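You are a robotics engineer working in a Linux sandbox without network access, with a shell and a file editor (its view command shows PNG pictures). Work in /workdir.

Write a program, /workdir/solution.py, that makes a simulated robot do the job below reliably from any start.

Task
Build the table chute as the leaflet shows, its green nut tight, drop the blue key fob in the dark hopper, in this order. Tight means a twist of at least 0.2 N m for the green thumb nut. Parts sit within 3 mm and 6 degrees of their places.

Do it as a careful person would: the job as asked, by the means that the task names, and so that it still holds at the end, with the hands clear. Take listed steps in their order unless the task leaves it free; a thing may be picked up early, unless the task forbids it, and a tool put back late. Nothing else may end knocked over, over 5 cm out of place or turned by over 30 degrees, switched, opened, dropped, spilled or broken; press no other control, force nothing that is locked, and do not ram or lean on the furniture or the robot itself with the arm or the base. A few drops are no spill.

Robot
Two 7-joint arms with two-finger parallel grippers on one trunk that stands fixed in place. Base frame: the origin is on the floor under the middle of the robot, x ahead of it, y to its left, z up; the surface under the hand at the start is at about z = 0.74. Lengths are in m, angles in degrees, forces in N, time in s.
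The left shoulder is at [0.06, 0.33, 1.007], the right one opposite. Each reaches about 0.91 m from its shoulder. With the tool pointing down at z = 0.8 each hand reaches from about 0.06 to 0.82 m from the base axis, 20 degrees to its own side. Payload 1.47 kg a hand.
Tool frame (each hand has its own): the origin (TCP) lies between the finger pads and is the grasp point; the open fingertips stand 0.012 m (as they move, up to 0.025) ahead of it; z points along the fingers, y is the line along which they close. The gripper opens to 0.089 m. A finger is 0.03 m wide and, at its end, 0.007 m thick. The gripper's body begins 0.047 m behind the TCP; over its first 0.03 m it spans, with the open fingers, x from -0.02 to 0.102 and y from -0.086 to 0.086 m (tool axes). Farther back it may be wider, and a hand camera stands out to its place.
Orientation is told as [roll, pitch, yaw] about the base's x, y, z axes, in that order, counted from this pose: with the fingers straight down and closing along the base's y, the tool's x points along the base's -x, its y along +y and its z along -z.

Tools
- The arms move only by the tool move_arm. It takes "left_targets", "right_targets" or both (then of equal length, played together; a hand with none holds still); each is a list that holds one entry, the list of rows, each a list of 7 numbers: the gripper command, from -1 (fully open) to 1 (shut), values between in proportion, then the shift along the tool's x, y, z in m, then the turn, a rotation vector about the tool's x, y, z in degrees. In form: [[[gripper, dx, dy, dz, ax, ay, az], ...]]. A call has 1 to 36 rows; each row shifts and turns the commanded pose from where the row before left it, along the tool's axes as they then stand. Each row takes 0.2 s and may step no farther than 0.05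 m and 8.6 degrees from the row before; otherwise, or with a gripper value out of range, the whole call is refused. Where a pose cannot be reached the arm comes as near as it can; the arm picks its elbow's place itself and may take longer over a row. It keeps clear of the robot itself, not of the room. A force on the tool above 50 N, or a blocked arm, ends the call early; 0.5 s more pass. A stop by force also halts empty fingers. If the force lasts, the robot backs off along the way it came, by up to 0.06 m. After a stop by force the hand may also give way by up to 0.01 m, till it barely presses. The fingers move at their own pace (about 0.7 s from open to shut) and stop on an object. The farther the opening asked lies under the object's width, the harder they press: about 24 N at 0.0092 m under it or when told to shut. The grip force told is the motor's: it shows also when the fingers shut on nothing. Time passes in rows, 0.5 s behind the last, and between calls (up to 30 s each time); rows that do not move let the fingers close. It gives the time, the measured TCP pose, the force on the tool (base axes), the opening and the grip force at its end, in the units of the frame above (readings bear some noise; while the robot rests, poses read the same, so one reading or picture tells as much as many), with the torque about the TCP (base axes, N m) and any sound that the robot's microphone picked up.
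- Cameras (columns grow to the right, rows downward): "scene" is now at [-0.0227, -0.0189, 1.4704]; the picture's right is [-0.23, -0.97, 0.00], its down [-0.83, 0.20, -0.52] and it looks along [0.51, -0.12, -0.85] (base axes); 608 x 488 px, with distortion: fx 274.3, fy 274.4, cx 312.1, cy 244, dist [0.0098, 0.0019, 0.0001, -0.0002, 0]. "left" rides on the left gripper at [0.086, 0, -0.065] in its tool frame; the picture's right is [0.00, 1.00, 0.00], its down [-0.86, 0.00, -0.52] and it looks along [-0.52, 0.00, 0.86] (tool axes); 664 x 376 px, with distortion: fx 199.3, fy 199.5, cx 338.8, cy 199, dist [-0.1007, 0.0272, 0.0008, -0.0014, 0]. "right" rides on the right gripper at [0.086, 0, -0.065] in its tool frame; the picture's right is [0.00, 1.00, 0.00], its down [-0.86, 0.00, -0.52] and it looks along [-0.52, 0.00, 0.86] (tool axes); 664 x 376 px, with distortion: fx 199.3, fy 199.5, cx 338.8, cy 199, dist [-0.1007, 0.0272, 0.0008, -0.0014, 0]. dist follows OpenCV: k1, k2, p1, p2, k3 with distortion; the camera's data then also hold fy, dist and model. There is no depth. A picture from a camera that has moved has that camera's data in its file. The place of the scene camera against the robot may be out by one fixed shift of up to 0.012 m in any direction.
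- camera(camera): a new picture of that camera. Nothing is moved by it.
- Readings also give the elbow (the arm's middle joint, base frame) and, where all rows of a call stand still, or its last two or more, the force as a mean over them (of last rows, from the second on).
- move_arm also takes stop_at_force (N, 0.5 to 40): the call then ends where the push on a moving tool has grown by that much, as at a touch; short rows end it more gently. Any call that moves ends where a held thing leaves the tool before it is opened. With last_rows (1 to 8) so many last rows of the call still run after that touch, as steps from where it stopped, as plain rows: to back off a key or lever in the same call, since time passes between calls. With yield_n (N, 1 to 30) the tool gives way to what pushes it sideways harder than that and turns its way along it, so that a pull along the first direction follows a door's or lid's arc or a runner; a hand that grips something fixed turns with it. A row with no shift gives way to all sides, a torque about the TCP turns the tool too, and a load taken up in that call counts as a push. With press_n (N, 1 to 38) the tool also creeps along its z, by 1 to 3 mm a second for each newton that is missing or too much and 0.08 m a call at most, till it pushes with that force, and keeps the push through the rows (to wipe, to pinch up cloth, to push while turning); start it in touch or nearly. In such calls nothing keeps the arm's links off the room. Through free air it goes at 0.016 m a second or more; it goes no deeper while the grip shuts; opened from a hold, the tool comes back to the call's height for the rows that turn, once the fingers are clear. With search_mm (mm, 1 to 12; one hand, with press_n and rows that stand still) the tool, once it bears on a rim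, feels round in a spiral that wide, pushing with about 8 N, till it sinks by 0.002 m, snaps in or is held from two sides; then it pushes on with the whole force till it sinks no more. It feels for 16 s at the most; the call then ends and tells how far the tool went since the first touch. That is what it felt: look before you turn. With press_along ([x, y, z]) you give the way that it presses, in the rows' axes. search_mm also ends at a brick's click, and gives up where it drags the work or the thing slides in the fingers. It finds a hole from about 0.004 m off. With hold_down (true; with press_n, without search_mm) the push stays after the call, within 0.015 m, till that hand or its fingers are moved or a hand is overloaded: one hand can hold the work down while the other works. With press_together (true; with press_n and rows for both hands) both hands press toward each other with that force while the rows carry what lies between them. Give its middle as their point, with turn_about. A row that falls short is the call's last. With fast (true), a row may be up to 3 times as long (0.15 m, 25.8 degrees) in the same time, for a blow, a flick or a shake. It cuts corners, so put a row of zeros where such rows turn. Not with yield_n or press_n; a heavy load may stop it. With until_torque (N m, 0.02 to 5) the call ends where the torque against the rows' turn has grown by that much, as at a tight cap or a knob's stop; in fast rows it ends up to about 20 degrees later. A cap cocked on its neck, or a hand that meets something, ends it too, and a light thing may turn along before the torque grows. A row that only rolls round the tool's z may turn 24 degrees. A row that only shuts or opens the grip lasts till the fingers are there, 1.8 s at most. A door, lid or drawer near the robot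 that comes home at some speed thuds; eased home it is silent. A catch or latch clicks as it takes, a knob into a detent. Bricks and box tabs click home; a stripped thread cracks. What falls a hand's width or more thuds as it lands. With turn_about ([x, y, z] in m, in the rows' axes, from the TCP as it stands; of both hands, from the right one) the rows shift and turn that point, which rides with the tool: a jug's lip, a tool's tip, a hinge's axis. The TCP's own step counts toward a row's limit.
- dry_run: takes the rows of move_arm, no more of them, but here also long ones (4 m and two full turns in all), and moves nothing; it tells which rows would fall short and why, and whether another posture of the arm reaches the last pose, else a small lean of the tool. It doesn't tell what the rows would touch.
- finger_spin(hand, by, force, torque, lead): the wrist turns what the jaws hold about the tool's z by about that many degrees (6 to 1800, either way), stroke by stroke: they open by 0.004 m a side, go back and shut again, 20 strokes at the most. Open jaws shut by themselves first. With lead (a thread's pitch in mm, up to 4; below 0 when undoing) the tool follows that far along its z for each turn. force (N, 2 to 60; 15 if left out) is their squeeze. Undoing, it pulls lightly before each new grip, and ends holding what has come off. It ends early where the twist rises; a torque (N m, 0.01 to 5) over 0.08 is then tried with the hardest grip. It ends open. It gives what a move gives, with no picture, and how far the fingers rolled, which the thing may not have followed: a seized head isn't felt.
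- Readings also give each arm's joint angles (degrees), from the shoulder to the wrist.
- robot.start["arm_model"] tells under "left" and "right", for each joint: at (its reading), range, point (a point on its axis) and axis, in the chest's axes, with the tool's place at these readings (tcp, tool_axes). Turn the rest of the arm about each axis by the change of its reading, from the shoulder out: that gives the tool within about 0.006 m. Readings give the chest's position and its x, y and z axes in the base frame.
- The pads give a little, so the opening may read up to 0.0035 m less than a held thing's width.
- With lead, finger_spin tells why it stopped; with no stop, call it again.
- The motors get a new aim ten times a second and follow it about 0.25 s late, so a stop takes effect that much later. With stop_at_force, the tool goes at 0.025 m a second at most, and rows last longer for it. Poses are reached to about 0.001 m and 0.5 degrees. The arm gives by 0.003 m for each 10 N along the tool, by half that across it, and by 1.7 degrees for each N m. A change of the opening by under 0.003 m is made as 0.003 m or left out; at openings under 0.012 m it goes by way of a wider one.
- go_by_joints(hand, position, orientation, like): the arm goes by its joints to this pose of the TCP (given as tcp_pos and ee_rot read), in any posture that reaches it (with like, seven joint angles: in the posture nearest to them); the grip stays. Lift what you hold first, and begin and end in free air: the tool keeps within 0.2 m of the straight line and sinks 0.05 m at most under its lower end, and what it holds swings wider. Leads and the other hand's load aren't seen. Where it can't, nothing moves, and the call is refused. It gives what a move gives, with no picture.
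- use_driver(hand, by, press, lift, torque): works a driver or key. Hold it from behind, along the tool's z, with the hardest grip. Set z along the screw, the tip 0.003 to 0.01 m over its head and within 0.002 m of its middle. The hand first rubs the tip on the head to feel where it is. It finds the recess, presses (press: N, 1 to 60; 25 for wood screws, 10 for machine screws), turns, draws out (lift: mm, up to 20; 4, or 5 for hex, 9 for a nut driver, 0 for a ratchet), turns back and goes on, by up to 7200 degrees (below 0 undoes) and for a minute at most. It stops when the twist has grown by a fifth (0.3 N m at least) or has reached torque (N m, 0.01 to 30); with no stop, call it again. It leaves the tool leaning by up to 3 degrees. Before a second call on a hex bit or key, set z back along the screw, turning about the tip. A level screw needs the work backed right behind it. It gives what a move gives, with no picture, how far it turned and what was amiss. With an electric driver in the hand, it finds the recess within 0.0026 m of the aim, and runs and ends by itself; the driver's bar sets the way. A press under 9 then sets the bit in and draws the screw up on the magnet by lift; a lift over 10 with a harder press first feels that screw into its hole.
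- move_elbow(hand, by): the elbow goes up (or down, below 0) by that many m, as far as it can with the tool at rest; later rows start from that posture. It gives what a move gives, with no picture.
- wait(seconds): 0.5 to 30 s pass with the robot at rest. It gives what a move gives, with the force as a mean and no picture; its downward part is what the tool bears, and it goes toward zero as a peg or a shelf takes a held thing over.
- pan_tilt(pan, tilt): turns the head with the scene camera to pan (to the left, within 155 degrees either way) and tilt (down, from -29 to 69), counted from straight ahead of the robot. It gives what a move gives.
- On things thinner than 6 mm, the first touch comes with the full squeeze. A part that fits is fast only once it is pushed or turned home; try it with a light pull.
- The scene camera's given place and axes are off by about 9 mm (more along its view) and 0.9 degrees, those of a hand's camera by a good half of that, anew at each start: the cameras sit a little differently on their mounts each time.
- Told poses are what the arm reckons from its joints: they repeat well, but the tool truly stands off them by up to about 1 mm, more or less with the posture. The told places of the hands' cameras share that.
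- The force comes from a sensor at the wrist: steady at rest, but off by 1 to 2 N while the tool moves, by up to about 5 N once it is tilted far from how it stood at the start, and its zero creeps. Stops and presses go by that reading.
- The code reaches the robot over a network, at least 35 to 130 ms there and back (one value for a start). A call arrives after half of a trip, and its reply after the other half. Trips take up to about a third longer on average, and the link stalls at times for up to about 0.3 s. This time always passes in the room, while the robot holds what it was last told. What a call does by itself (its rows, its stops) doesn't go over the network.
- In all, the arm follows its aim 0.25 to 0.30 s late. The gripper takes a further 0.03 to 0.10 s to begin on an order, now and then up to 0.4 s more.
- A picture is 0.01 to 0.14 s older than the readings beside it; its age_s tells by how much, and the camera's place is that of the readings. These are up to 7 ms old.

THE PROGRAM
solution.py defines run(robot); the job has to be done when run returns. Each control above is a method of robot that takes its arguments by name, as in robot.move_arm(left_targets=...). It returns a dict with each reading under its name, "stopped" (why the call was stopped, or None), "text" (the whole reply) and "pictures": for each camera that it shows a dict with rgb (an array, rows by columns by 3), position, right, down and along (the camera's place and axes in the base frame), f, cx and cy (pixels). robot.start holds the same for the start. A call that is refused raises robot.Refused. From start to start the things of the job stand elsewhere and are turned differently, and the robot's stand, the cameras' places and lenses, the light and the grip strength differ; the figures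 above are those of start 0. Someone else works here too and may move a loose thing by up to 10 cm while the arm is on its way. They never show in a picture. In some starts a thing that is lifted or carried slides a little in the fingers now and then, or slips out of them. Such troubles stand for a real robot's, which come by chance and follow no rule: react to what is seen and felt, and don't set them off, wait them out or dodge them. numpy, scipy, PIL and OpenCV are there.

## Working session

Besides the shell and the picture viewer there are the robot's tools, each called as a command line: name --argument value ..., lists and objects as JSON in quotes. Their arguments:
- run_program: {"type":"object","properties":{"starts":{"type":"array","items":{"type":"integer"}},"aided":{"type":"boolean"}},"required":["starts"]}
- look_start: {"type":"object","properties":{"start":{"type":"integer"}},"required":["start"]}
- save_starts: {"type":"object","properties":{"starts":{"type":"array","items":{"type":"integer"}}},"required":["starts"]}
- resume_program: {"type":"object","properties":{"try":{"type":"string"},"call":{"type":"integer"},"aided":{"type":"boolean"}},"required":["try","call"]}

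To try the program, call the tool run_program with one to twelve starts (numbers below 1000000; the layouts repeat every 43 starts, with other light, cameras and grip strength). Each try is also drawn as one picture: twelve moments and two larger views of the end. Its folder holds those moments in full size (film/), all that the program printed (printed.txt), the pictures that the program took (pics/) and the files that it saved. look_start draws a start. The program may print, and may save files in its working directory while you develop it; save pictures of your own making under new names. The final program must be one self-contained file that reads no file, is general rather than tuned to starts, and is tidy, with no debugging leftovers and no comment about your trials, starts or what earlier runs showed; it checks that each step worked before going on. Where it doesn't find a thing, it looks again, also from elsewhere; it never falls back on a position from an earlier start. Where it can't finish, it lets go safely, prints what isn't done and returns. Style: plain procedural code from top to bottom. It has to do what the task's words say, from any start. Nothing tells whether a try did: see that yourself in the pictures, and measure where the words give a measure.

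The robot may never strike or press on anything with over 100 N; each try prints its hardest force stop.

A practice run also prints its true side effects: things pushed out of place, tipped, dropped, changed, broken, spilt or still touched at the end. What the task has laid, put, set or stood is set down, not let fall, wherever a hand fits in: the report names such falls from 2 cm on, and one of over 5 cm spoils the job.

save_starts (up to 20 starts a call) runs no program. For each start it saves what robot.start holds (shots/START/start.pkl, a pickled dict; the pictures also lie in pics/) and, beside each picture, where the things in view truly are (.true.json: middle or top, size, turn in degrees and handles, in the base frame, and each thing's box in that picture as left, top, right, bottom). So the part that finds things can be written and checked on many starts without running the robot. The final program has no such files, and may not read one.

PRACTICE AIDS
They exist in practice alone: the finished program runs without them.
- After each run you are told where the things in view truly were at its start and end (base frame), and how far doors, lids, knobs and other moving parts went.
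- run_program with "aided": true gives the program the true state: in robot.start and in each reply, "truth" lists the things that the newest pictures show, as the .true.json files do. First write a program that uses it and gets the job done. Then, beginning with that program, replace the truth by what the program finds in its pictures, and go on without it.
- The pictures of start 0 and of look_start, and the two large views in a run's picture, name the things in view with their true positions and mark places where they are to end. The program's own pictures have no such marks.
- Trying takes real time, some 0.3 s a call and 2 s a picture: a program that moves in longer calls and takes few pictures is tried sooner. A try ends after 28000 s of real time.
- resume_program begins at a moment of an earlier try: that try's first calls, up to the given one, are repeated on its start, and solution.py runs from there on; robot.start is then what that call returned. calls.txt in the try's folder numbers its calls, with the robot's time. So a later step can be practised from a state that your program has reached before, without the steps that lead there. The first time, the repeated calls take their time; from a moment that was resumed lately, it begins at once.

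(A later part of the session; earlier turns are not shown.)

run_program --starts '[1000,1001,1002,1003,1004,1005,1006,1007,1008,1009]'

```text
start 1000: the program ran to its end; ended at 973 s after 438 calls; force stops 0; side effects: none; picture: runs/029_start1000/film.png
truly, at the start (base frame, m): short pillar middle [0.726, 0.399, 0.75], turned -80.0 degrees; low slide section middle [0.57, 0.264, 0.774], turned -84.0 degrees; medium pillar middle [0.663, 0.356, 0.797], turned -88.0 degrees; medium slide section middle [0.336, 0.309, 0.777], turned -64.0 degrees; tall pillar middle [0.66, 0.416, 0.818], turned -88.0 degrees; high-walled slide section middle [0.346, 0.482, 0.781], turned 108.0 degrees; dark hopper middle [0.573, -0.226, 0.762], turned 171.0 degrees; green sign middle [0.323, -0.293, 0.763], turned -104.0 degrees; orange dish guard middle [0.391, -0.251, 0.748], turned -60.0 degrees; green thumb nut middle [0.481, -0.308, 0.747], turned -6.0 degrees; blue key fob middle [0.358, -0.154, 0.755], turned -104.0 degrees; dark hopper top [0.577, -0.199, 0.754], turned 171.0 degrees; print board middle [0.339, -0.227, 0.751], turned -104.0 degrees; clear dish middle [0.355, 0.133, 0.769], turned 179.0 degrees
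truly, at the end (base frame, m): low slide section middle [0.49, 0.022, 0.834], turned -90.0 degrees; medium pillar middle [0.49, 0.096, 0.799], turned 90.0 degrees; medium slide section middle [0.49, 0.09, 0.873], turned -90.0 degrees; tall pillar middle [0.49, 0.163, 0.82], turned 90.0 degrees; high-walled slide section middle [0.49, 0.158, 0.92], turned -90.0 degrees; dark hopper middle [0.519, 0.163, 0.984], turned -90.0 degrees; green sign middle [0.442, 0.097, 0.765], turned 90.0 degrees; orange dish guard middle [0.49, -0.144, 0.793], turned -180.0 degrees; green thumb nut middle [0.572, 0.162, 0.983], turned -8.0 degrees; blue key fob middle [0.491, -0.102, 0.757], turned 87.0 degrees; dark hopper top [0.49, 0.163, 0.976], turned -90.0 degrees

start 1001: the program ran to its end; ended at 966 s after 530 calls; force stops 0; side effects: none; picture: runs/029_start1001/film.png
truly, at the start (base frame, m): short pillar middle [0.462, 0.064, 0.773], turned -98.0 degrees; low slide section middle [0.638, 0.194, 0.774], turned -121.0 degrees; medium pillar middle [0.768, 0.224, 0.797], turned -92.0 degrees; medium slide section middle [0.584, 0.331, 0.777], turned -73.0 degrees; tall pillar middle [0.77, 0.284, 0.818], turned -92.0 degrees; high-walled slide section middle [0.506, -0.088, 0.781], turned 179.0 degrees; dark hopper middle [0.635, -0.323, 0.762], turned -83.0 degrees; green sign middle [0.496, -0.349, 0.763], turned -88.0 degrees; orange dish guard middle [0.703, -0.512, 0.745], turned -128.0 degrees; green thumb nut middle [0.523, -0.494, 0.747], turned 125.0 degrees; blue key fob middle [0.49, -0.206, 0.755], turned -88.0 degrees; dark hopper top [0.607, -0.326, 0.754], turned -83.0 degrees
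truly, at the end (base frame, m): short pillar middle [0.64, -0.071, 0.781], turned -180.0 degrees; low slide section middle [0.641, -0.078, 0.834], turned -90.0 degrees; medium pillar middle [0.64, -0.004, 0.799], turned -90.0 degrees; medium slide section middle [0.64, -0.011, 0.873], turned -90.0 degrees; tall pillar middle [0.64, 0.063, 0.82], turned -90.0 degrees; high-walled slide section middle [0.64, 0.058, 0.92], turned -89.0 degrees; dark hopper middle [0.668, 0.061, 0.984], turned -89.0 degrees; green sign middle [0.592, -0.004, 0.765], turned 89.0 degrees; orange dish guard middle [0.64, -0.246, 0.793], turned -180.0 degrees; green thumb nut middle [0.722, 0.062, 0.983], turned -59.0 degrees; blue key fob middle [0.615, -0.173, 0.756], turned -12.0 degrees; dark hopper top [0.64, 0.061, 0.976], turned -89.0 degrees

start 1002: the program ran to its end; ended at 930 s after 430 calls; force stops 0; side effects: none; picture: runs/029_start1002/film.png
truly, at the start (base frame, m): short pillar middle [0.426, 0.363, 0.773], turned -82.0 degrees; low slide section middle [0.468, 0.154, 0.774], turned -51.0 degrees; medium pillar middle [0.613, 0.34, 0.797], turned -76.0 degrees; medium slide section middle [0.325, 0.212, 0.777], turned -87.0 degrees; tall pillar middle [0.599, 0.398, 0.818], turned -76.0 degrees; high-walled slide section middle [0.696, 0.083, 0.781], turned 48.0 degrees; dark hopper middle [0.529, -0.31, 0.762], turned -70.0 degrees; green sign middle [0.348, -0.437, 0.763], turned -89.0 degrees; orange dish guard middle [0.453, -0.437, 0.745], turned 73.0 degrees; green thumb nut middle [0.594, -0.464, 0.747], turned 167.0 degrees; blue key fob middle [0.344, -0.294, 0.755], turned -89.0 degrees; dark hopper top [0.502, -0.32, 0.754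], turned -70.0 degrees; clear dish middle [0.362, -0.021, 0.769], turned 40.0 degrees; print board middle [0.346, -0.369, 0.751], turned -89.0 degrees
truly, at the end (base frame, m): short pillar middle [0.49, -0.071, 0.781], turned 0.0 degrees; low slide section middle [0.491, -0.078, 0.834], turned -90.0 degrees; medium pillar middle [0.49, -0.004, 0.799], turned -90.0 degrees; medium slide section middle [0.49, -0.011, 0.873], turned -90.0 degrees; tall pillar middle [0.49, 0.063, 0.82], turned 180.0 degrees; high-walled slide section middle [0.49, 0.058, 0.92], turned -90.0 degrees; dark hopper middle [0.519, 0.063, 0.984], turned -90.0 degrees; green sign middle [0.442, -0.004, 0.765], turned 90.0 degrees; orange dish guard middle [0.49, -0.244, 0.793], turned -180.0 degrees; green thumb nut middle [0.572, 0.062, 0.983], turned -87.0 degrees; blue key fob middle [0.515, -0.188, 0.751], turned -76.0 degrees; dark hopper top [0.49, 0.063, 0.976], turned -90.0 degrees; print board middle [0.346, -0.369, 0.751], turned -89.0 degrees

start 1003: the program ran to its end; ended at 1060 s after 528 calls; force stops 0; side effects: none; picture: runs/029_start1003/film.png
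truly, at the start (base frame, m): short pillar middle [0.905, 0.316, 0.773], turned -125.0 degrees; low slide section middle [0.683, 0.239, 0.774], turned -92.0 degrees; medium pillar middle [0.699, 0.425, 0.797], turned -103.0 degrees; medium slide section middle [0.498, 0.413, 0.777], turned -74.0 degrees; tall pillar middle [0.712, 0.483, 0.818], turned -103.0 degrees; high-walled slide section middle [0.512, 0.268, 0.781], turned -44.0 degrees; dark hopper middle [0.646, -0.295, 0.762], turned -11.0 degrees; green sign middle [0.469, -0.248, 0.763], turned -97.0 degrees; orange dish guard middle [0.771, -0.275, 0.745], turned -143.0 degrees; green thumb nut middle [0.686, -0.443, 0.747], turned -28.0 degrees; blue key fob middle [0.487, -0.106, 0.755], turned -97.0 degrees; dark hopper top [0.64, -0.323, 0.754], turned -11.0 degrees; print board middle [0.478, -0.181, 0.751], turned -97.0 degrees
truly, at the end (base frame, m): low slide section middle [0.64, 0.022, 0.834], turned -90.0 degrees; medium pillar middle [0.64, 0.096, 0.799], turned -90.0 degrees; medium slide section middle [0.64, 0.089, 0.873], turned -90.0 degrees; tall pillar middle [0.64, 0.163, 0.82], turned 90.0 degrees; high-walled slide section middle [0.64, 0.158, 0.92], turned -90.0 degrees; dark hopper middle [0.669, 0.162, 0.984], turned -90.0 degrees; green sign middle [0.592, 0.096, 0.765], turned 90.0 degrees; orange dish guard middle [0.64, -0.144, 0.793], turned 180.0 degrees; green thumb nut middle [0.722, 0.162, 0.983], turned -166.0 degrees; blue key fob middle [0.634, -0.109, 0.756], turned -162.0 degrees; dark hopper top [0.64, 0.162, 0.976], turned -90.0 degrees

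start 1004: the program ran to its end; ended at 1118 s after 581 calls; force stops 0; side effects: slide spout on the floor; picture: runs/029_start1004/film.png
truly, at the start (base frame, m): short pillar middle [0.511, -0.079, 0.781], turned 168.0 degrees; low slide section middle [0.516, 0.137, 0.774], turned -93.0 degrees; medium pillar middle [0.614, 0.147, 0.797], turned -81.0 degrees; medium slide section middle [0.443, 0.245, 0.777], turned -80.0 degrees; tall pillar middle [0.604, 0.206, 0.818], turned -81.0 degrees; high-walled slide section middle [0.422, 0.098, 0.781], turned 66.0 degrees; dark hopper middle [0.546, -0.444, 0.762], turned 101.0 degrees; green sign middle [0.384, -0.445, 0.763], turned -90.0 degrees; orange dish guard middle [0.457, -0.57, 0.745], turned -33.0 degrees; green thumb nut middle [0.637, -0.539, 0.747], turned -145.0 degrees; blue key fob middle [0.385, -0.302, 0.755], turned -90.0 degrees; dark hopper top [0.574, -0.439, 0.754], turned 101.0 degrees; clear dish middle [0.395, -0.126, 0.769], turned -6.0 degrees
truly, at the end (base frame, m): short pillar middle [0.54, -0.171, 0.781], turned -180.0 degrees; medium pillar middle [0.54, -0.104, 0.799], turned -90.0 degrees; medium slide section middle [0.443, 0.245, 0.777], turned -80.0 degrees; tall pillar middle [0.54, -0.037, 0.82], turned 0.0 degrees; high-walled slide section middle [0.422, 0.098, 0.781], turned 66.0 degrees; dark hopper middle [0.546, -0.444, 0.762], turned 101.0 degrees; green sign middle [0.384, -0.445, 0.763], turned -90.0 degrees; orange dish guard middle [0.457, -0.57, 0.745], turned -33.0 degrees; green thumb nut middle [0.637, -0.539, 0.747], turned -145.0 degrees; blue key fob middle [0.385, -0.302, 0.755], turned -90.0 degrees; dark hopper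 top [0.574, -0.439, 0.754], turned 101.0 degrees; print board middle [0.385, -0.377, 0.751], turned -90.0 degrees
Not done: low section, medium section, high section, hopper, nut, guard, sign, fob

start 1005: the program ran to its end; ended at 915 s after 439 calls; force stops 0; side effects: none; picture: runs/029_start1005/film.png
truly, at the start (base frame, m): short pillar middle [0.5, 0.165, 0.773], turned -114.0 degrees; low slide section middle [0.433, 0.172, 0.774], turned -78.0 degrees; medium pillar middle [0.54, 0.313, 0.797], turned -85.0 degrees; medium slide section middle [0.448, 0.318, 0.777], turned -95.0 degrees; tall pillar middle [0.536, 0.373, 0.818], turned -85.0 degrees; high-walled slide section middle [0.586, 0.129, 0.781], turned -115.0 degrees; dark hopper middle [0.443, -0.391, 0.762], turned -7.0 degrees; green sign middle [0.307, -0.33, 0.763], turned -87.0 degrees; orange dish guard middle [0.588, -0.467, 0.745], turned 90.0 degrees; green thumb nut middle [0.349, -0.459, 0.747], turned -92.0 degrees; blue key fob middle [0.299, -0.188, 0.755], turned -87.0 degrees; dark hopper top [0.439, -0.419, 0.754], turned -7.0 degrees; print board middle [0.303, -0.263, 0.751], turned -87.0 degrees; clear dish middle [0.297, -0.029, 0.769], turned 45.0 degrees; chute leaflet middle [0.659, -0.159, 0.873], turned -78.0 degrees
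truly, at the end (base frame, m): low slide section middle [0.44, -0.078, 0.834], turned -90.0 degrees; medium pillar middle [0.44, -0.004, 0.799], turned -90.0 degrees; medium slide section middle [0.44, -0.011, 0.873], turned -90.0 degrees; tall pillar middle [0.44, 0.063, 0.82], turned 90.0 degrees; high-walled slide section middle [0.44, 0.058, 0.92], turned -90.0 degrees; dark hopper middle [0.469, 0.062, 0.984], turned -90.0 degrees; green sign middle [0.392, -0.004, 0.765], turned 90.0 degrees; orange dish guard middle [0.44, -0.244, 0.793], turned -180.0 degrees; green thumb nut middle [0.522, 0.062, 0.983], turned -27.0 degrees; blue key fob middle [0.448, -0.196, 0.751], turned -153.0 degrees; dark hopper top [0.44, 0.063, 0.976], turned -90.0 degrees

start 1006: the program ran to its end; ended at 979 s after 511 calls; force stops 0; side effects: none; picture: runs/029_start1006/film.png
truly, at the start (base frame, m): short pillar middle [0.414, 0.143, 0.773], turned 35.0 degrees; low slide section middle [0.51, 0.157, 0.774], turned -67.0 degrees; medium pillar middle [0.676, 0.289, 0.797], turned -103.0 degrees; medium slide section middle [0.54, 0.355, 0.777], turned -59.0 degrees; tall pillar middle [0.689, 0.347, 0.818], turned -103.0 degrees; high-walled slide section middle [0.418, 0.322, 0.781], turned -134.0 degrees; dark hopper middle [0.667, -0.396, 0.762], turned 67.0 degrees; green sign middle [0.419, -0.427, 0.763], turned -92.0 degrees; orange dish guard middle [0.651, -0.19, 0.752], turned -125.0 degrees; green thumb nut middle [0.51, -0.434, 0.747], turned 67.0 degrees; blue key fob middle [0.424, -0.284, 0.755], turned -92.0 degrees; dark hopper top [0.693, -0.407, 0.754], turned 67.0 degrees; print board middle [0.421, -0.359, 0.751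], turned -92.0 degrees; clear dish middle [0.442, -0.024, 0.768], turned 123.0 degrees
truly, at the end (base frame, m): low slide section middle [0.591, -0.077, 0.834], turned -90.0 degrees; medium pillar middle [0.59, -0.004, 0.799], turned -90.0 degrees; medium slide section middle [0.59, -0.01, 0.873], turned -90.0 degrees; tall pillar middle [0.59, 0.063, 0.82], turned 90.0 degrees; high-walled slide section middle [0.59, 0.058, 0.92], turned -90.0 degrees; dark hopper middle [0.619, 0.063, 0.984], turned -90.0 degrees; green sign middle [0.542, -0.003, 0.765], turned 90.0 degrees; orange dish guard middle [0.59, -0.246, 0.793], turned 179.0 degrees; green thumb nut middle [0.672, 0.062, 0.983], turned -128.0 degrees; blue key fob middle [0.59, -0.125, 0.757], turned 97.0 degrees; dark hopper top [0.59, 0.063, 0.976], turned -90.0 degrees

start 1007: the program ran to its end; ended at 794 s after 394 calls; force stops 0; side effects: none; picture: runs/029_start1007/film.png
truly, at the start (base frame, m): short pillar middle [0.585, -0.064, 0.773], turned 126.0 degrees; low slide section middle [0.5, 0.131, 0.774], turned -91.0 degrees; medium pillar middle [0.625, 0.35, 0.797], turned -100.0 degrees; medium slide section middle [0.474, 0.356, 0.777], turned -107.0 degrees; tall pillar middle [0.635, 0.409, 0.818], turned -100.0 degrees; high-walled slide section middle [0.363, 0.214, 0.781], turned -122.0 degrees; dark hopper middle [0.556, -0.343, 0.762], turned -105.0 degrees; green sign middle [0.334, -0.358, 0.763], turned -95.0 degrees; orange dish guard middle [0.568, -0.479, 0.745], turned -134.0 degrees; green thumb nut middle [0.391, -0.451, 0.747], turned 23.0 degrees; blue key fob middle [0.346, -0.215, 0.755], turned -95.0 degrees; dark hopper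 top [0.529, -0.336, 0.754], turned -105.0 degrees; clear dish middle [0.327, 0.046, 0.764], turned -89.0 degrees; print board middle [0.339, -0.29, 0.751], turned -95.0 degrees
truly, at the end (base frame, m): low slide section middle [0.49, -0.078, 0.834], turned -90.0 degrees; medium pillar middle [0.49, -0.004, 0.799], turned -90.0 degrees; medium slide section middle [0.49, -0.011, 0.873], turned -90.0 degrees; tall pillar middle [0.49, 0.063, 0.82], turned 90.0 degrees; high-walled slide section middle [0.49, 0.058, 0.92], turned -90.0 degrees; dark hopper middle [0.519, 0.062, 0.984], turned -90.0 degrees; green sign middle [0.442, -0.004, 0.765], turned 90.0 degrees; orange dish guard middle [0.49, -0.244, 0.793], turned 180.0 degrees; green thumb nut middle [0.572, 0.062, 0.983], turned -99.0 degrees; blue key fob middle [0.499, -0.188, 0.751], turned 89.0 degrees; dark hopper top [0.49, 0.062, 0.976], turned -90.0 degrees

start 1008: the program ran to its end; ended at 898 s after 480 calls; force stops 0; side effects: none; picture: runs/029_start1008/film.png
truly, at the start (base frame, m): short pillar middle [0.688, 0.132, 0.773], turned -53.0 degrees; low slide section middle [0.558, 0.16, 0.774], turned -79.0 degrees; medium pillar middle [0.715, 0.297, 0.797], turned -75.0 degrees; medium slide section middle [0.593, 0.296, 0.777], turned -99.0 degrees; tall pillar middle [0.7, 0.355, 0.818], turned -75.0 degrees; high-walled slide section middle [0.467, 0.234, 0.781], turned -71.0 degrees; dark hopper middle [0.733, -0.347, 0.762], turned -125.0 degrees; green sign middle [0.483, -0.433, 0.763], turned -86.0 degrees; orange dish guard middle [0.578, -0.372, 0.745], turned 33.0 degrees; green thumb nut middle [0.519, -0.19, 0.747], turned 157.0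 degrees; blue key fob middle [0.472, -0.29, 0.755], turned -86.0 degrees; dark hopper top [0.71, -0.331, 0.754], turned -125.0 degrees
truly, at the end (base frame, m): low slide section middle [0.641, -0.078, 0.834], turned -90.0 degrees; medium pillar middle [0.64, -0.004, 0.799], turned -90.0 degrees; medium slide section middle [0.64, -0.011, 0.873], turned -90.0 degrees; tall pillar middle [0.64, 0.063, 0.82], turned -180.0 degrees; high-walled slide section middle [0.64, 0.058, 0.92], turned -90.0 degrees; dark hopper middle [0.669, 0.063, 0.984], turned -90.0 degrees; green sign middle [0.592, -0.003, 0.765], turned 90.0 degrees; orange dish guard middle [0.64, -0.246, 0.793], turned -180.0 degrees; green thumb nut middle [0.722, 0.062, 0.983], turned -180.0 degrees; blue key fob middle [0.628, -0.148, 0.756], turned -130.0 degrees; dark hopper top [0.64, 0.063, 0.976], turned -90.0 degrees

start 1009: the program ran to its end; ended at 883 s after 449 calls; force stops 0; side effects: none; picture: runs/029_start1009/film.png
truly, at the start (base frame, m): short pillar middle [0.516, 0.167, 0.773], turned -28.0 degrees; low slide section middle [0.598, 0.155, 0.774], turned -99.0 degrees; medium pillar middle [0.736, 0.323, 0.797], turned -66.0 degrees; medium slide section middle [0.599, 0.315, 0.777], turned -59.0 degrees; tall pillar middle [0.712, 0.378, 0.818], turned -66.0 degrees; high-walled slide section middle [0.438, -0.056, 0.781], turned 7.0 degrees; dark hopper middle [0.633, -0.358, 0.762], turned 80.0 degrees; green sign middle [0.459, -0.4, 0.763], turned -88.0 degrees; orange dish guard middle [0.404, -0.234, 0.748], turned 0.0 degrees; blue key fob middle [0.453, -0.257, 0.755], turned -88.0 degrees; dark hopper top [0.661, -0.363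, 0.754], turned 80.0 degrees; print board middle [0.456, -0.332, 0.751], turned -88.0 degrees
truly, at the end (base frame, m): low slide section middle [0.591, -0.078, 0.834], turned -90.0 degrees; medium pillar middle [0.59, -0.004, 0.799], turned -90.0 degrees; medium slide section middle [0.59, -0.011, 0.873], turned -90.0 degrees; tall pillar middle [0.59, 0.063, 0.82], turned -180.0 degrees; high-walled slide section middle [0.59, 0.058, 0.92], turned -90.0 degrees; dark hopper middle [0.619, 0.062, 0.984], turned -90.0 degrees; green sign middle [0.542, -0.003, 0.765], turned 91.0 degrees; orange dish guard middle [0.59, -0.246, 0.793], turned -180.0 degrees; green thumb nut middle [0.672, 0.062, 0.983], turned -15.0 degrees; blue key fob middle [0.589, -0.132, 0.756], turned -43.0 degrees; dark hopper top [0.59, 0.062, 0.976], turned -90.0 degrees
```

```bash
cd /workdir; cat dev/sum.py; grep -v '^ *[0-9]* *[0-9.]* *\.' runs/029_start1004/dev.txt | cut -c1-220 | head -120
```

```text
"sum.py RUNPREFIX : the notable lines of the runs' logs"
import sys,glob,re,os
N=int(os.environ.get('N',24))
for d in sorted(glob.glob('runs/%s*'%sys.argv[1]),key=lambda d:int(re.sub(r'\D','',d.split('start')[1]))):
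    L=open(d+'/dev.txt').read().split('\n');o=[];miss=[];tw=''
    for k,l in enumerate(L):
        s=re.sub(r'\s+',' ',l).strip();w=s.split(' ');t=' '.join(w[:1]+w[2:]).replace("'",'')
        m=re.search(r'= feel_home (\w+) seated-aim \[ ?(\S+) (\S+) ',s)
        if m: miss.append('%.1f'%(float(m[2])**2+float(m[3])**2)**.5+('' if m[1]=='True' else '!'))
        if '= tighten' in s: tw='nut %s M%s'%(w[4],re.search(r' M(\S+)',L[k-1])[1] if ' M' in L[k-1] else '?')
        if (re.search(r'#SLID|#MOVED|REFUSED|Traceback|Error|= (take|put) (again|lost|stuck)|= (has_slid) True|= (feel_home|start_thread|sits_home|follow|park|find_again|search_for) False|= search_near|#FAILED|  shove |SHOVE|= next_move None|= goal_for_held|TABLE.*cpu|left the|blocked|above 50|too high',s)
            or '= find_the_rest' in s and '[]' not in s or 'sound' in s or ('touch' in s and re.search(r"force': (5|6|8|10|15)\}",s))):
            if '#MOVED dark hopper' in s and '0.98' in s.split('->')[0] and '0.98' in s.split('->')[1]: continue
            if '#MOVED' in s and re.search(r'fob|nut',s) and k>len(L)-40: continue
            if "#SLID" in s and (not os.environ.get("SLID") and ("INJECT" in L[k-1] or max(abs(float(x)) for x in re.search(r"\[(.*?)\]",s)[1].split())<3.4)) or "= put lost" in s: continue
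            if "REFUSED" in s and o and "REFUSED" in o[-1]: o[-1]+=" "+w[0];continue
            o.append('  '+t[:int(sys.argv[2]) if len(sys.argv)>2 else 150])
    E=[l for l in L if re.match(r' *\d+ +\d+\.\d',l)][-1]
    print(d[5:],'calls',E.split()[0],'t',E.split()[1],'aim',' '.join(miss),tw);print('\n'.join(o[:N]+(['  ...']+o[-4:] if len(o)>N else [])))
```

View /workdir/runs/029_start1004/film.png

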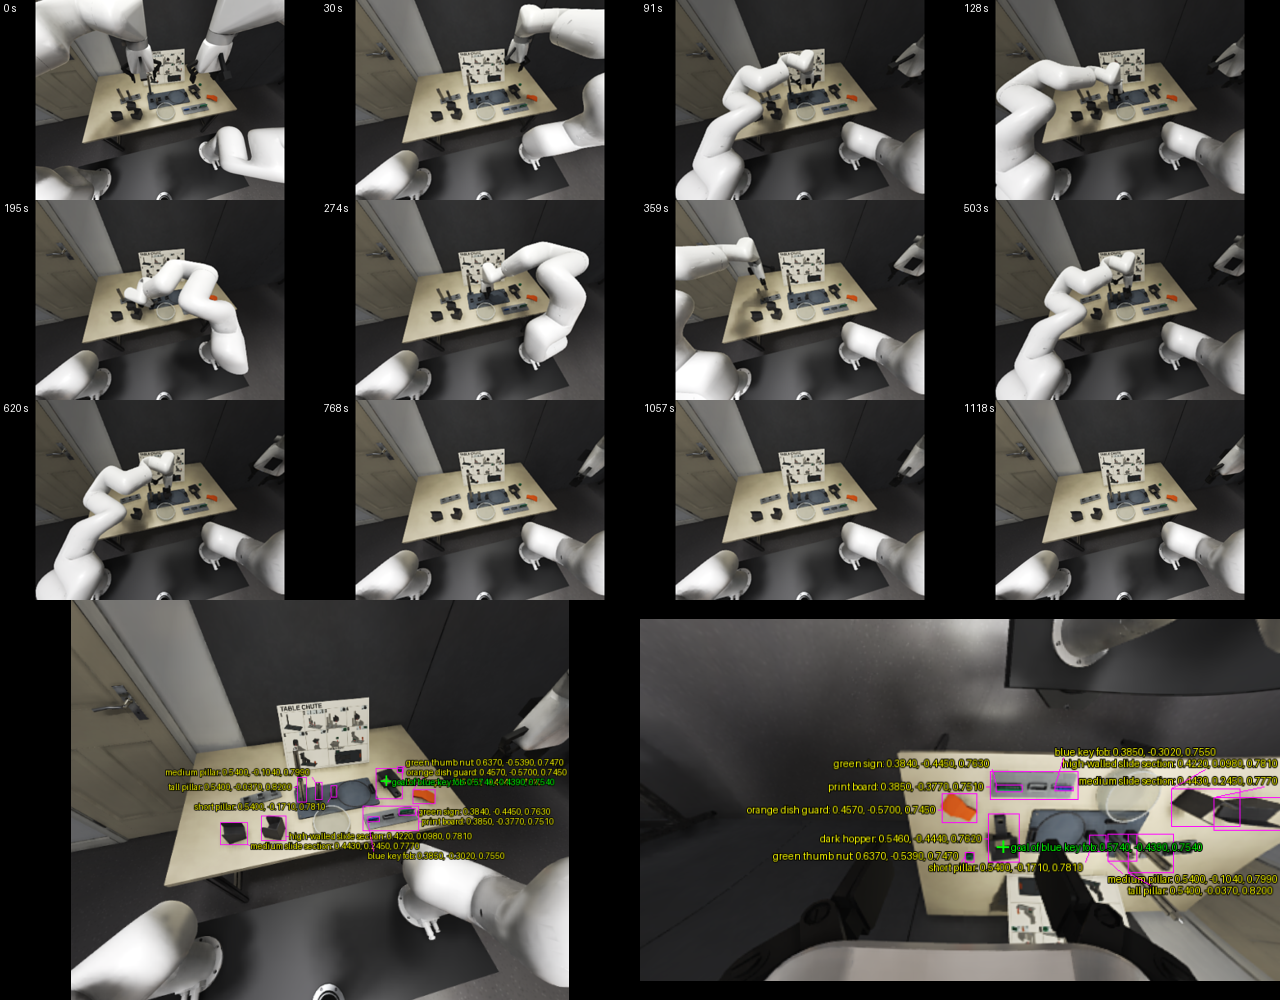

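```bash
cd /workdir; N=30 python3 dev/sum.py 029
```

```text
029_start1000 calls 438 t 972.6 aim 0.5 1.7 1.1 1.5 1.7 2.3 0.4 4.7 1.7 nut True M?
  20 = find_the_rest None [short pillar] cpu71
  41 = next_move <short pillar left c10.4 w20 tilt 0/0 cam 10/-0 open 40/40> TABLE [281.5 -25.3 749.9] cpu25
  59 = has_slid True
  61 = has_slid True held[-0. -0.4 3. -0. 3.8 0. ]
  61 = goal_for_held <short pillar left c0.4 w20 tilt 86/4 cam 0/0 open 40/40> TABLE [281.5 -25.3 749.9]
  70 = put again cpu1
  224 = has_slid True
  226 = has_slid True held[ 2.7 0.6 3.3 -0. -2.9 0. ]
  226 = goal_for_held <hopper right c0.6 w32 tilt 17/17 cam -90/180 open 52/52>
  349 !REFUSED go_by_joints it found no way there; nothing moved
  354 = has_slid True
  356 = has_slid True held[-0.8 -0.5 1.9 -0. 3. -0. ]
  356 = goal_for_held <guard right c2.5 w58 tilt 47/47 cam 90/90 open 70/78>
  360 = has_slid True
  369 = sits_home False sup 0.57
  378 = next_move <SHOVE dish right c0.1 tilt 0 by [-25.8 10.8 0. ]> cpu63
  378 shove <SHOVE dish right c0.1 tilt 0 by [-25.8 10.8 0. ]>
  384 = follow False sup 0.40
029_start1001 calls 530 t 966.2 aim 0.8 1.7 1.6 1.8 1.9 1.3 1.7 4.3 0.4 nut True M?
  82 = has_slid True
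  84 = has_slid True held[-0.8 -0. -3.1 -0. -1.6 0. ]
  84 = goal_for_held <medium pillar left c1.8 w20 tilt 42/42 cam 90/0 open 40/40>
  179 = take lost
  190 = search_near True true [0 0 0] tilt None err [450.1 -81.1 781.4] tilt 0 cpu43
  201 !REFUSED go_by_joints it found no way there; nothing moved 203
  214 .move_arm r 9 {stop_at_force: 5} [641.7 57.2 955. ] F [0.4 0.1 0.8] w56.0 row 9: touch
029_start1002 calls 430 t 929.5 aim 0.2 0.5 1.8 1.6 2.0 2.1 0.8 2.3 1.6 nut True M?
  125 = follow False sup 0.12
  125 = take lost
  135 = search_near True true [0 0 0] tilt None err [553.7 188.4 774.1] tilt 0 cpu32
  186 = follow False sup 0.33
  186 = take lost
  196 = search_near True true [0 0 0] tilt None err [697.5 82.7 781.4] tilt 0 cpu18
  358 = sits_home False sup 0.56
  367 = next_move <SHOVE dish left c0.1 tilt 0 by [-27.4 -5.8 0. ]> cpu70
  367 shove <SHOVE dish left c0.1 tilt 0 by [-27.4 -5.8 0. ]>
029_start1003 calls 528 t 1059.5 aim 0.4 0.9 2.0 0.8 0.9 1.8 1.0 2.2 0.8 nut True M?
  57 = has_slid True
  59 = has_slid True held[ 2.3 0.1 4.6 0. 8.8 -0. ]
  59 = goal_for_held <short pillar left c1.8 w20 tilt 41/41 cam -90/-90 open 40/40>
  60 .move_arm l 4 [639.7 71.3 986.6] F [0.1 0.2 0.1] w0.0 row 4: the held thing left the tool {heard: thud}
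  73 = search_near True true [0 0 0] tilt None err [641.2 62.6 781. ] tilt 0 cpu25
  187 .move_arm l 2 {stop_at_force: 6} [640.8 93.7 922.7] F [ 0.2 -0.5 0.9] w55.9 row 2: touch
  190 = has_slid True
  192 = has_slid True held[ 0.1 0.4 16. -0. 0.5 -0. ]
  192 = goal_for_held <medium section left c0.1 w56 tilt 0/0 cam 180/90 open 76/76>
  226 = next_move <hopper right c7.3 w32 tilt 0/0 cam 79/-90 open 52/52> TABLE [465.2 103.3 740. ] cpu10
  247 = put again
  272 = next_move <nut right c10.0 w27 tilt 0/0 cam 97/-45 open 47/47> TABLE [465.1 55.2 740. ] cpu10
  285 .move_arm r 2 [465.8 55.4 859.9] F [-0.1 -0.6 0.7] M0.00 nut None 0 w0.0 row 1: the held thing left the tool {heard: thud}
  297 = search_near True true [0 0 0] tilt None err [462.5 59.9 746.5] tilt 0
  427 .move_arm r 2 [ 757.5 -258.6 850.4] F [-0.3 -0.4 -0.6] w0.0 row 2: the held thing left the tool
  437 = search_near True true [0 0 0] tilt None err [ 772. -277.9 744. ] tilt 83 cpu13
  461 = sits_home False sup 0.86
029_start1004 calls 581 t 1117.7 aim 1.7 0.7 1.3 1.8! 3.3! 3.6! 
  20 = find_the_rest None [short pillar] cpu98
  53 .move_arm l 4 [511.2 -77.7 962.6] F [-0.2 -0.2 0.4] w0.0 row 4: the held thing left the tool {heard: thud}
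  67 = search_near True true [0 0 0] tilt None err [506.5 -53.8 757.9] tilt 90 cpu27
  67 = next_move <short pillar right c13.8 w20 tilt 30/60 cam -62/-90 open 27/40> TABLE [395.4 15. 740. ] cpu20
  78 !REFUSED go_by_joints it found no way there; nothing moved
  89 = put again cpu2
  126 .move_arm l 1 [613.2 148.5 876.6] F [ 0.1 -0.2 0.3] w0.0 row 1: the held thing left the tool
  126 = take lost
  135 = search_near True true [0 0 0] tilt None err [612.6 148.1 797. ] tilt 0 cpu27
  202 .move_arm l 13 {stop_at_force: 5} [ 540.3 -175.4 878.7] F [-0.2 0. 0.4] w56.0 row 4: touch
  204 .move_arm l 13 {stop_at_force: 5} [ 540.6 -176.5 878.6] F [-0.1 0. 0.2] w56.0 row 4: touch
  206 .move_arm l 13 {stop_at_force: 5} [ 540.7 -176.1 878.5] F [ 0. -0.6 0.9] w56.0 row 4: touch
  208 .move_arm l 13 {stop_at_force: 5} [ 539.5 -176. 879. ] F [ 0.3 -0.3 0.8] w56.0 row 4: touch
  210 .move_arm l 13 {stop_at_force: 5} [ 541.2 -176.7 878.4] F [ 0.1 -0.3 0.5] w56.0 row 4: touch
  212 .move_arm l 13 {stop_at_force: 5} [ 540.3 -176.1 878.4] F [ 0.2 -0.3 0.5] w56.0 row 4: touch
  214 .move_arm l 13 {stop_at_force: 5} [ 539.9 -176.6 878.4] F [ 0.1 -0.5 0.7] w56.0 row 4: touch
  216 .move_arm l 13 {stop_at_force: 5} [ 541.2 -176.1 878.4] F [-0.1 -0.5 0.8] w56.0 row 4: touch
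  218 .move_arm l 13 {stop_at_force: 5} [ 539.8 -175.3 878.4] F [0.1 0. 0.9] w56.0 row 4: touch
  220 .move_arm l 13 {stop_at_force: 5} [ 541.1 -177.1 878.5] F [-0.2 -0.1 0.4] w56.0 row 4: touch
  222 .move_arm l 13 {stop_at_force: 5} [ 540.9 -175. 878.6] F [-0.2 -0.2 0.9] w56.0 row 4: touch
  224 .move_arm l 13 {stop_at_force: 5} [ 539. -176.5 878.7] F [ 0.9 -0.1 0.9] w56.0 row 4: touch
  226 .move_arm l 13 {stop_at_force: 5} [ 542.1 -176.5 878.6] F [-0.4 -0.1 0.6] w56.0 row 4: touch
  228 .move_arm l 13 {stop_at_force: 5} [ 539.6 -174.9 878.6] F [ 0.1 -0.2 0.9] w56.0 row 4: touch
  230 .move_arm l 13 {stop_at_force: 5} [ 539.8 -177.1 878.8] F [ 0.2 -0.2 1.6] w56.0 row 4: touch
  232 .move_arm l 13 {stop_at_force: 5} [ 541.7 -175.6 878.6] F [-0.3 -0.7 0.8] w56.0 row 4: touch
  234 .move_arm l 13 {stop_at_force: 5} [ 538.9 -176.4 878.7] F [ 0.5 -0.4 1.2] w56.0 row 5: touch
  236 .move_arm l 13 {stop_at_force: 5} [ 541. -177. 878.7] F [-0.4 0. 1. ] w56.0 row 4: touch
  238 .move_arm l 13 {stop_at_force: 5} [ 540.7 -174.6 878.5] F [-0.4 -0.7 0.9] w56.0 row 4: touch
  240 .move_arm l 13 {stop_at_force: 5} [ 539.2 -177. 878.8] F [-0.1 0.5 1. ] w56.0 row 4: touch
  242 .move_arm l 13 {stop_at_force: 5} [ 542.4 -176. 878.7] F [-0.4 -0.1 0.6] w56.0 row 4: touch
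  ...
  570 = search_near False true [0 0 0] tilt None cpu1
  580 = find_again False cpu43
  580 = search_near False true [0 0 0] tilt None cpu44
  580 = search_for False cpu146
029_start1005 calls 439 t 915.5 aim 1.3 0.6 1.7 2.1 2.5 2.7 0.6 0.8 1.3 nut True M?
  49 = take again
  62 = take lost
  75 = search_near True true [0 0 0] tilt None err [499.8 163.9 773. ] tilt 0 cpu20
  347 = has_slid True
  349 = has_slid True held[ 0.3 0.5 -0.1 -0. 1.9 0. ]
  349 = goal_for_held <guard right c2.4 w58 tilt 48/48 cam 90/90 open 78/78>
  360 = sits_home False sup 0.51
  369 = next_move <SHOVE dish left c0.1 tilt 0 by [-27.1 -7.1 0. ]> cpu71
  369 shove <SHOVE dish left c0.1 tilt 0 by [-27.1 -7.1 0. ]>
029_start1006 calls 511 t 979.0 aim 0.3 0.9 1.7 1.4 2.0 1.3 0.8 0.9 1.1 nut True M?
  119 = follow False sup 0.13
  119 = take lost
  129 = search_near True true [0 0 0] tilt None err [493. 212.3 774.1] tilt 0 cpu17
  169 = has_slid True
  171 = has_slid True held[ 0.1 0.3 3.8 -0. -2.8 -0. ]
  171 = goal_for_held <medium section left c0.1 w56 tilt 3/3 cam 180/90 open 76/76>
  201 .move_arm l 9 {stop_at_force: 5} [589.9 57.7 954.7] F [-0.5 0.1 1. ] w56.0 row 9: touch
  238 .move_arm r 2 {stop_at_force: 15} [ 512.3 -430.8 805.8] F [0.1 0.5 0.6] M0.02 nut None 0 w0.0 row 1: the held thing left the tool
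  239 = take lost
  248 = search_near True true [0 0 0] tilt None err [ 507.2 -431.9 746.5] tilt 0
  423 .move_arm r 2 {stop_at_force: 15} [ 648. -185.4 803.9] F [0.4 0.2 0.1] w0.0 row 1: the held thing left the tool
  424 = take lost
  434 = search_near True true [0 0 0] tilt None err [ 657.4 -192.4 751.2] tilt 77 cpu14
029_start1007 calls 394 t 794.2 aim 0.4 0.9 1.9 1.9 2.2 1.9 0.7 0.1 1.5 nut True M?
  212 = follow False sup 0.17
  212 = take lost
  221 = search_near True true [0 0 0] tilt None err [ 427. -526.2 746.5] tilt 0 cpu1
029_start1008 calls 480 t 898.4 aim 0.6 0.6 2.2 1.4 1.8 0.8 0.5 1.1 0.8 nut True M?
  179 .move_arm l 9 {stop_at_force: 5} [640.4 59.6 954.4] F [-0.1 -0.2 0.6] w56.1 row 8: touch
029_start1009 calls 449 t 882.8 aim 0.8 1.3 2.2 2.8 2.7 2.2 0.4 5.7 0.9 nut True M?
  163 .move_arm l 9 {stop_at_force: 5} [586.9 -10. 907.2] F [ 0.1 -0.1 0.6] w55.9 row 4: touch
  165 .move_arm l 9 {stop_at_force: 5} [589.1 -11.2 893.2] F [0.4 0.1 0.5] w55.9 row 9: touch
```

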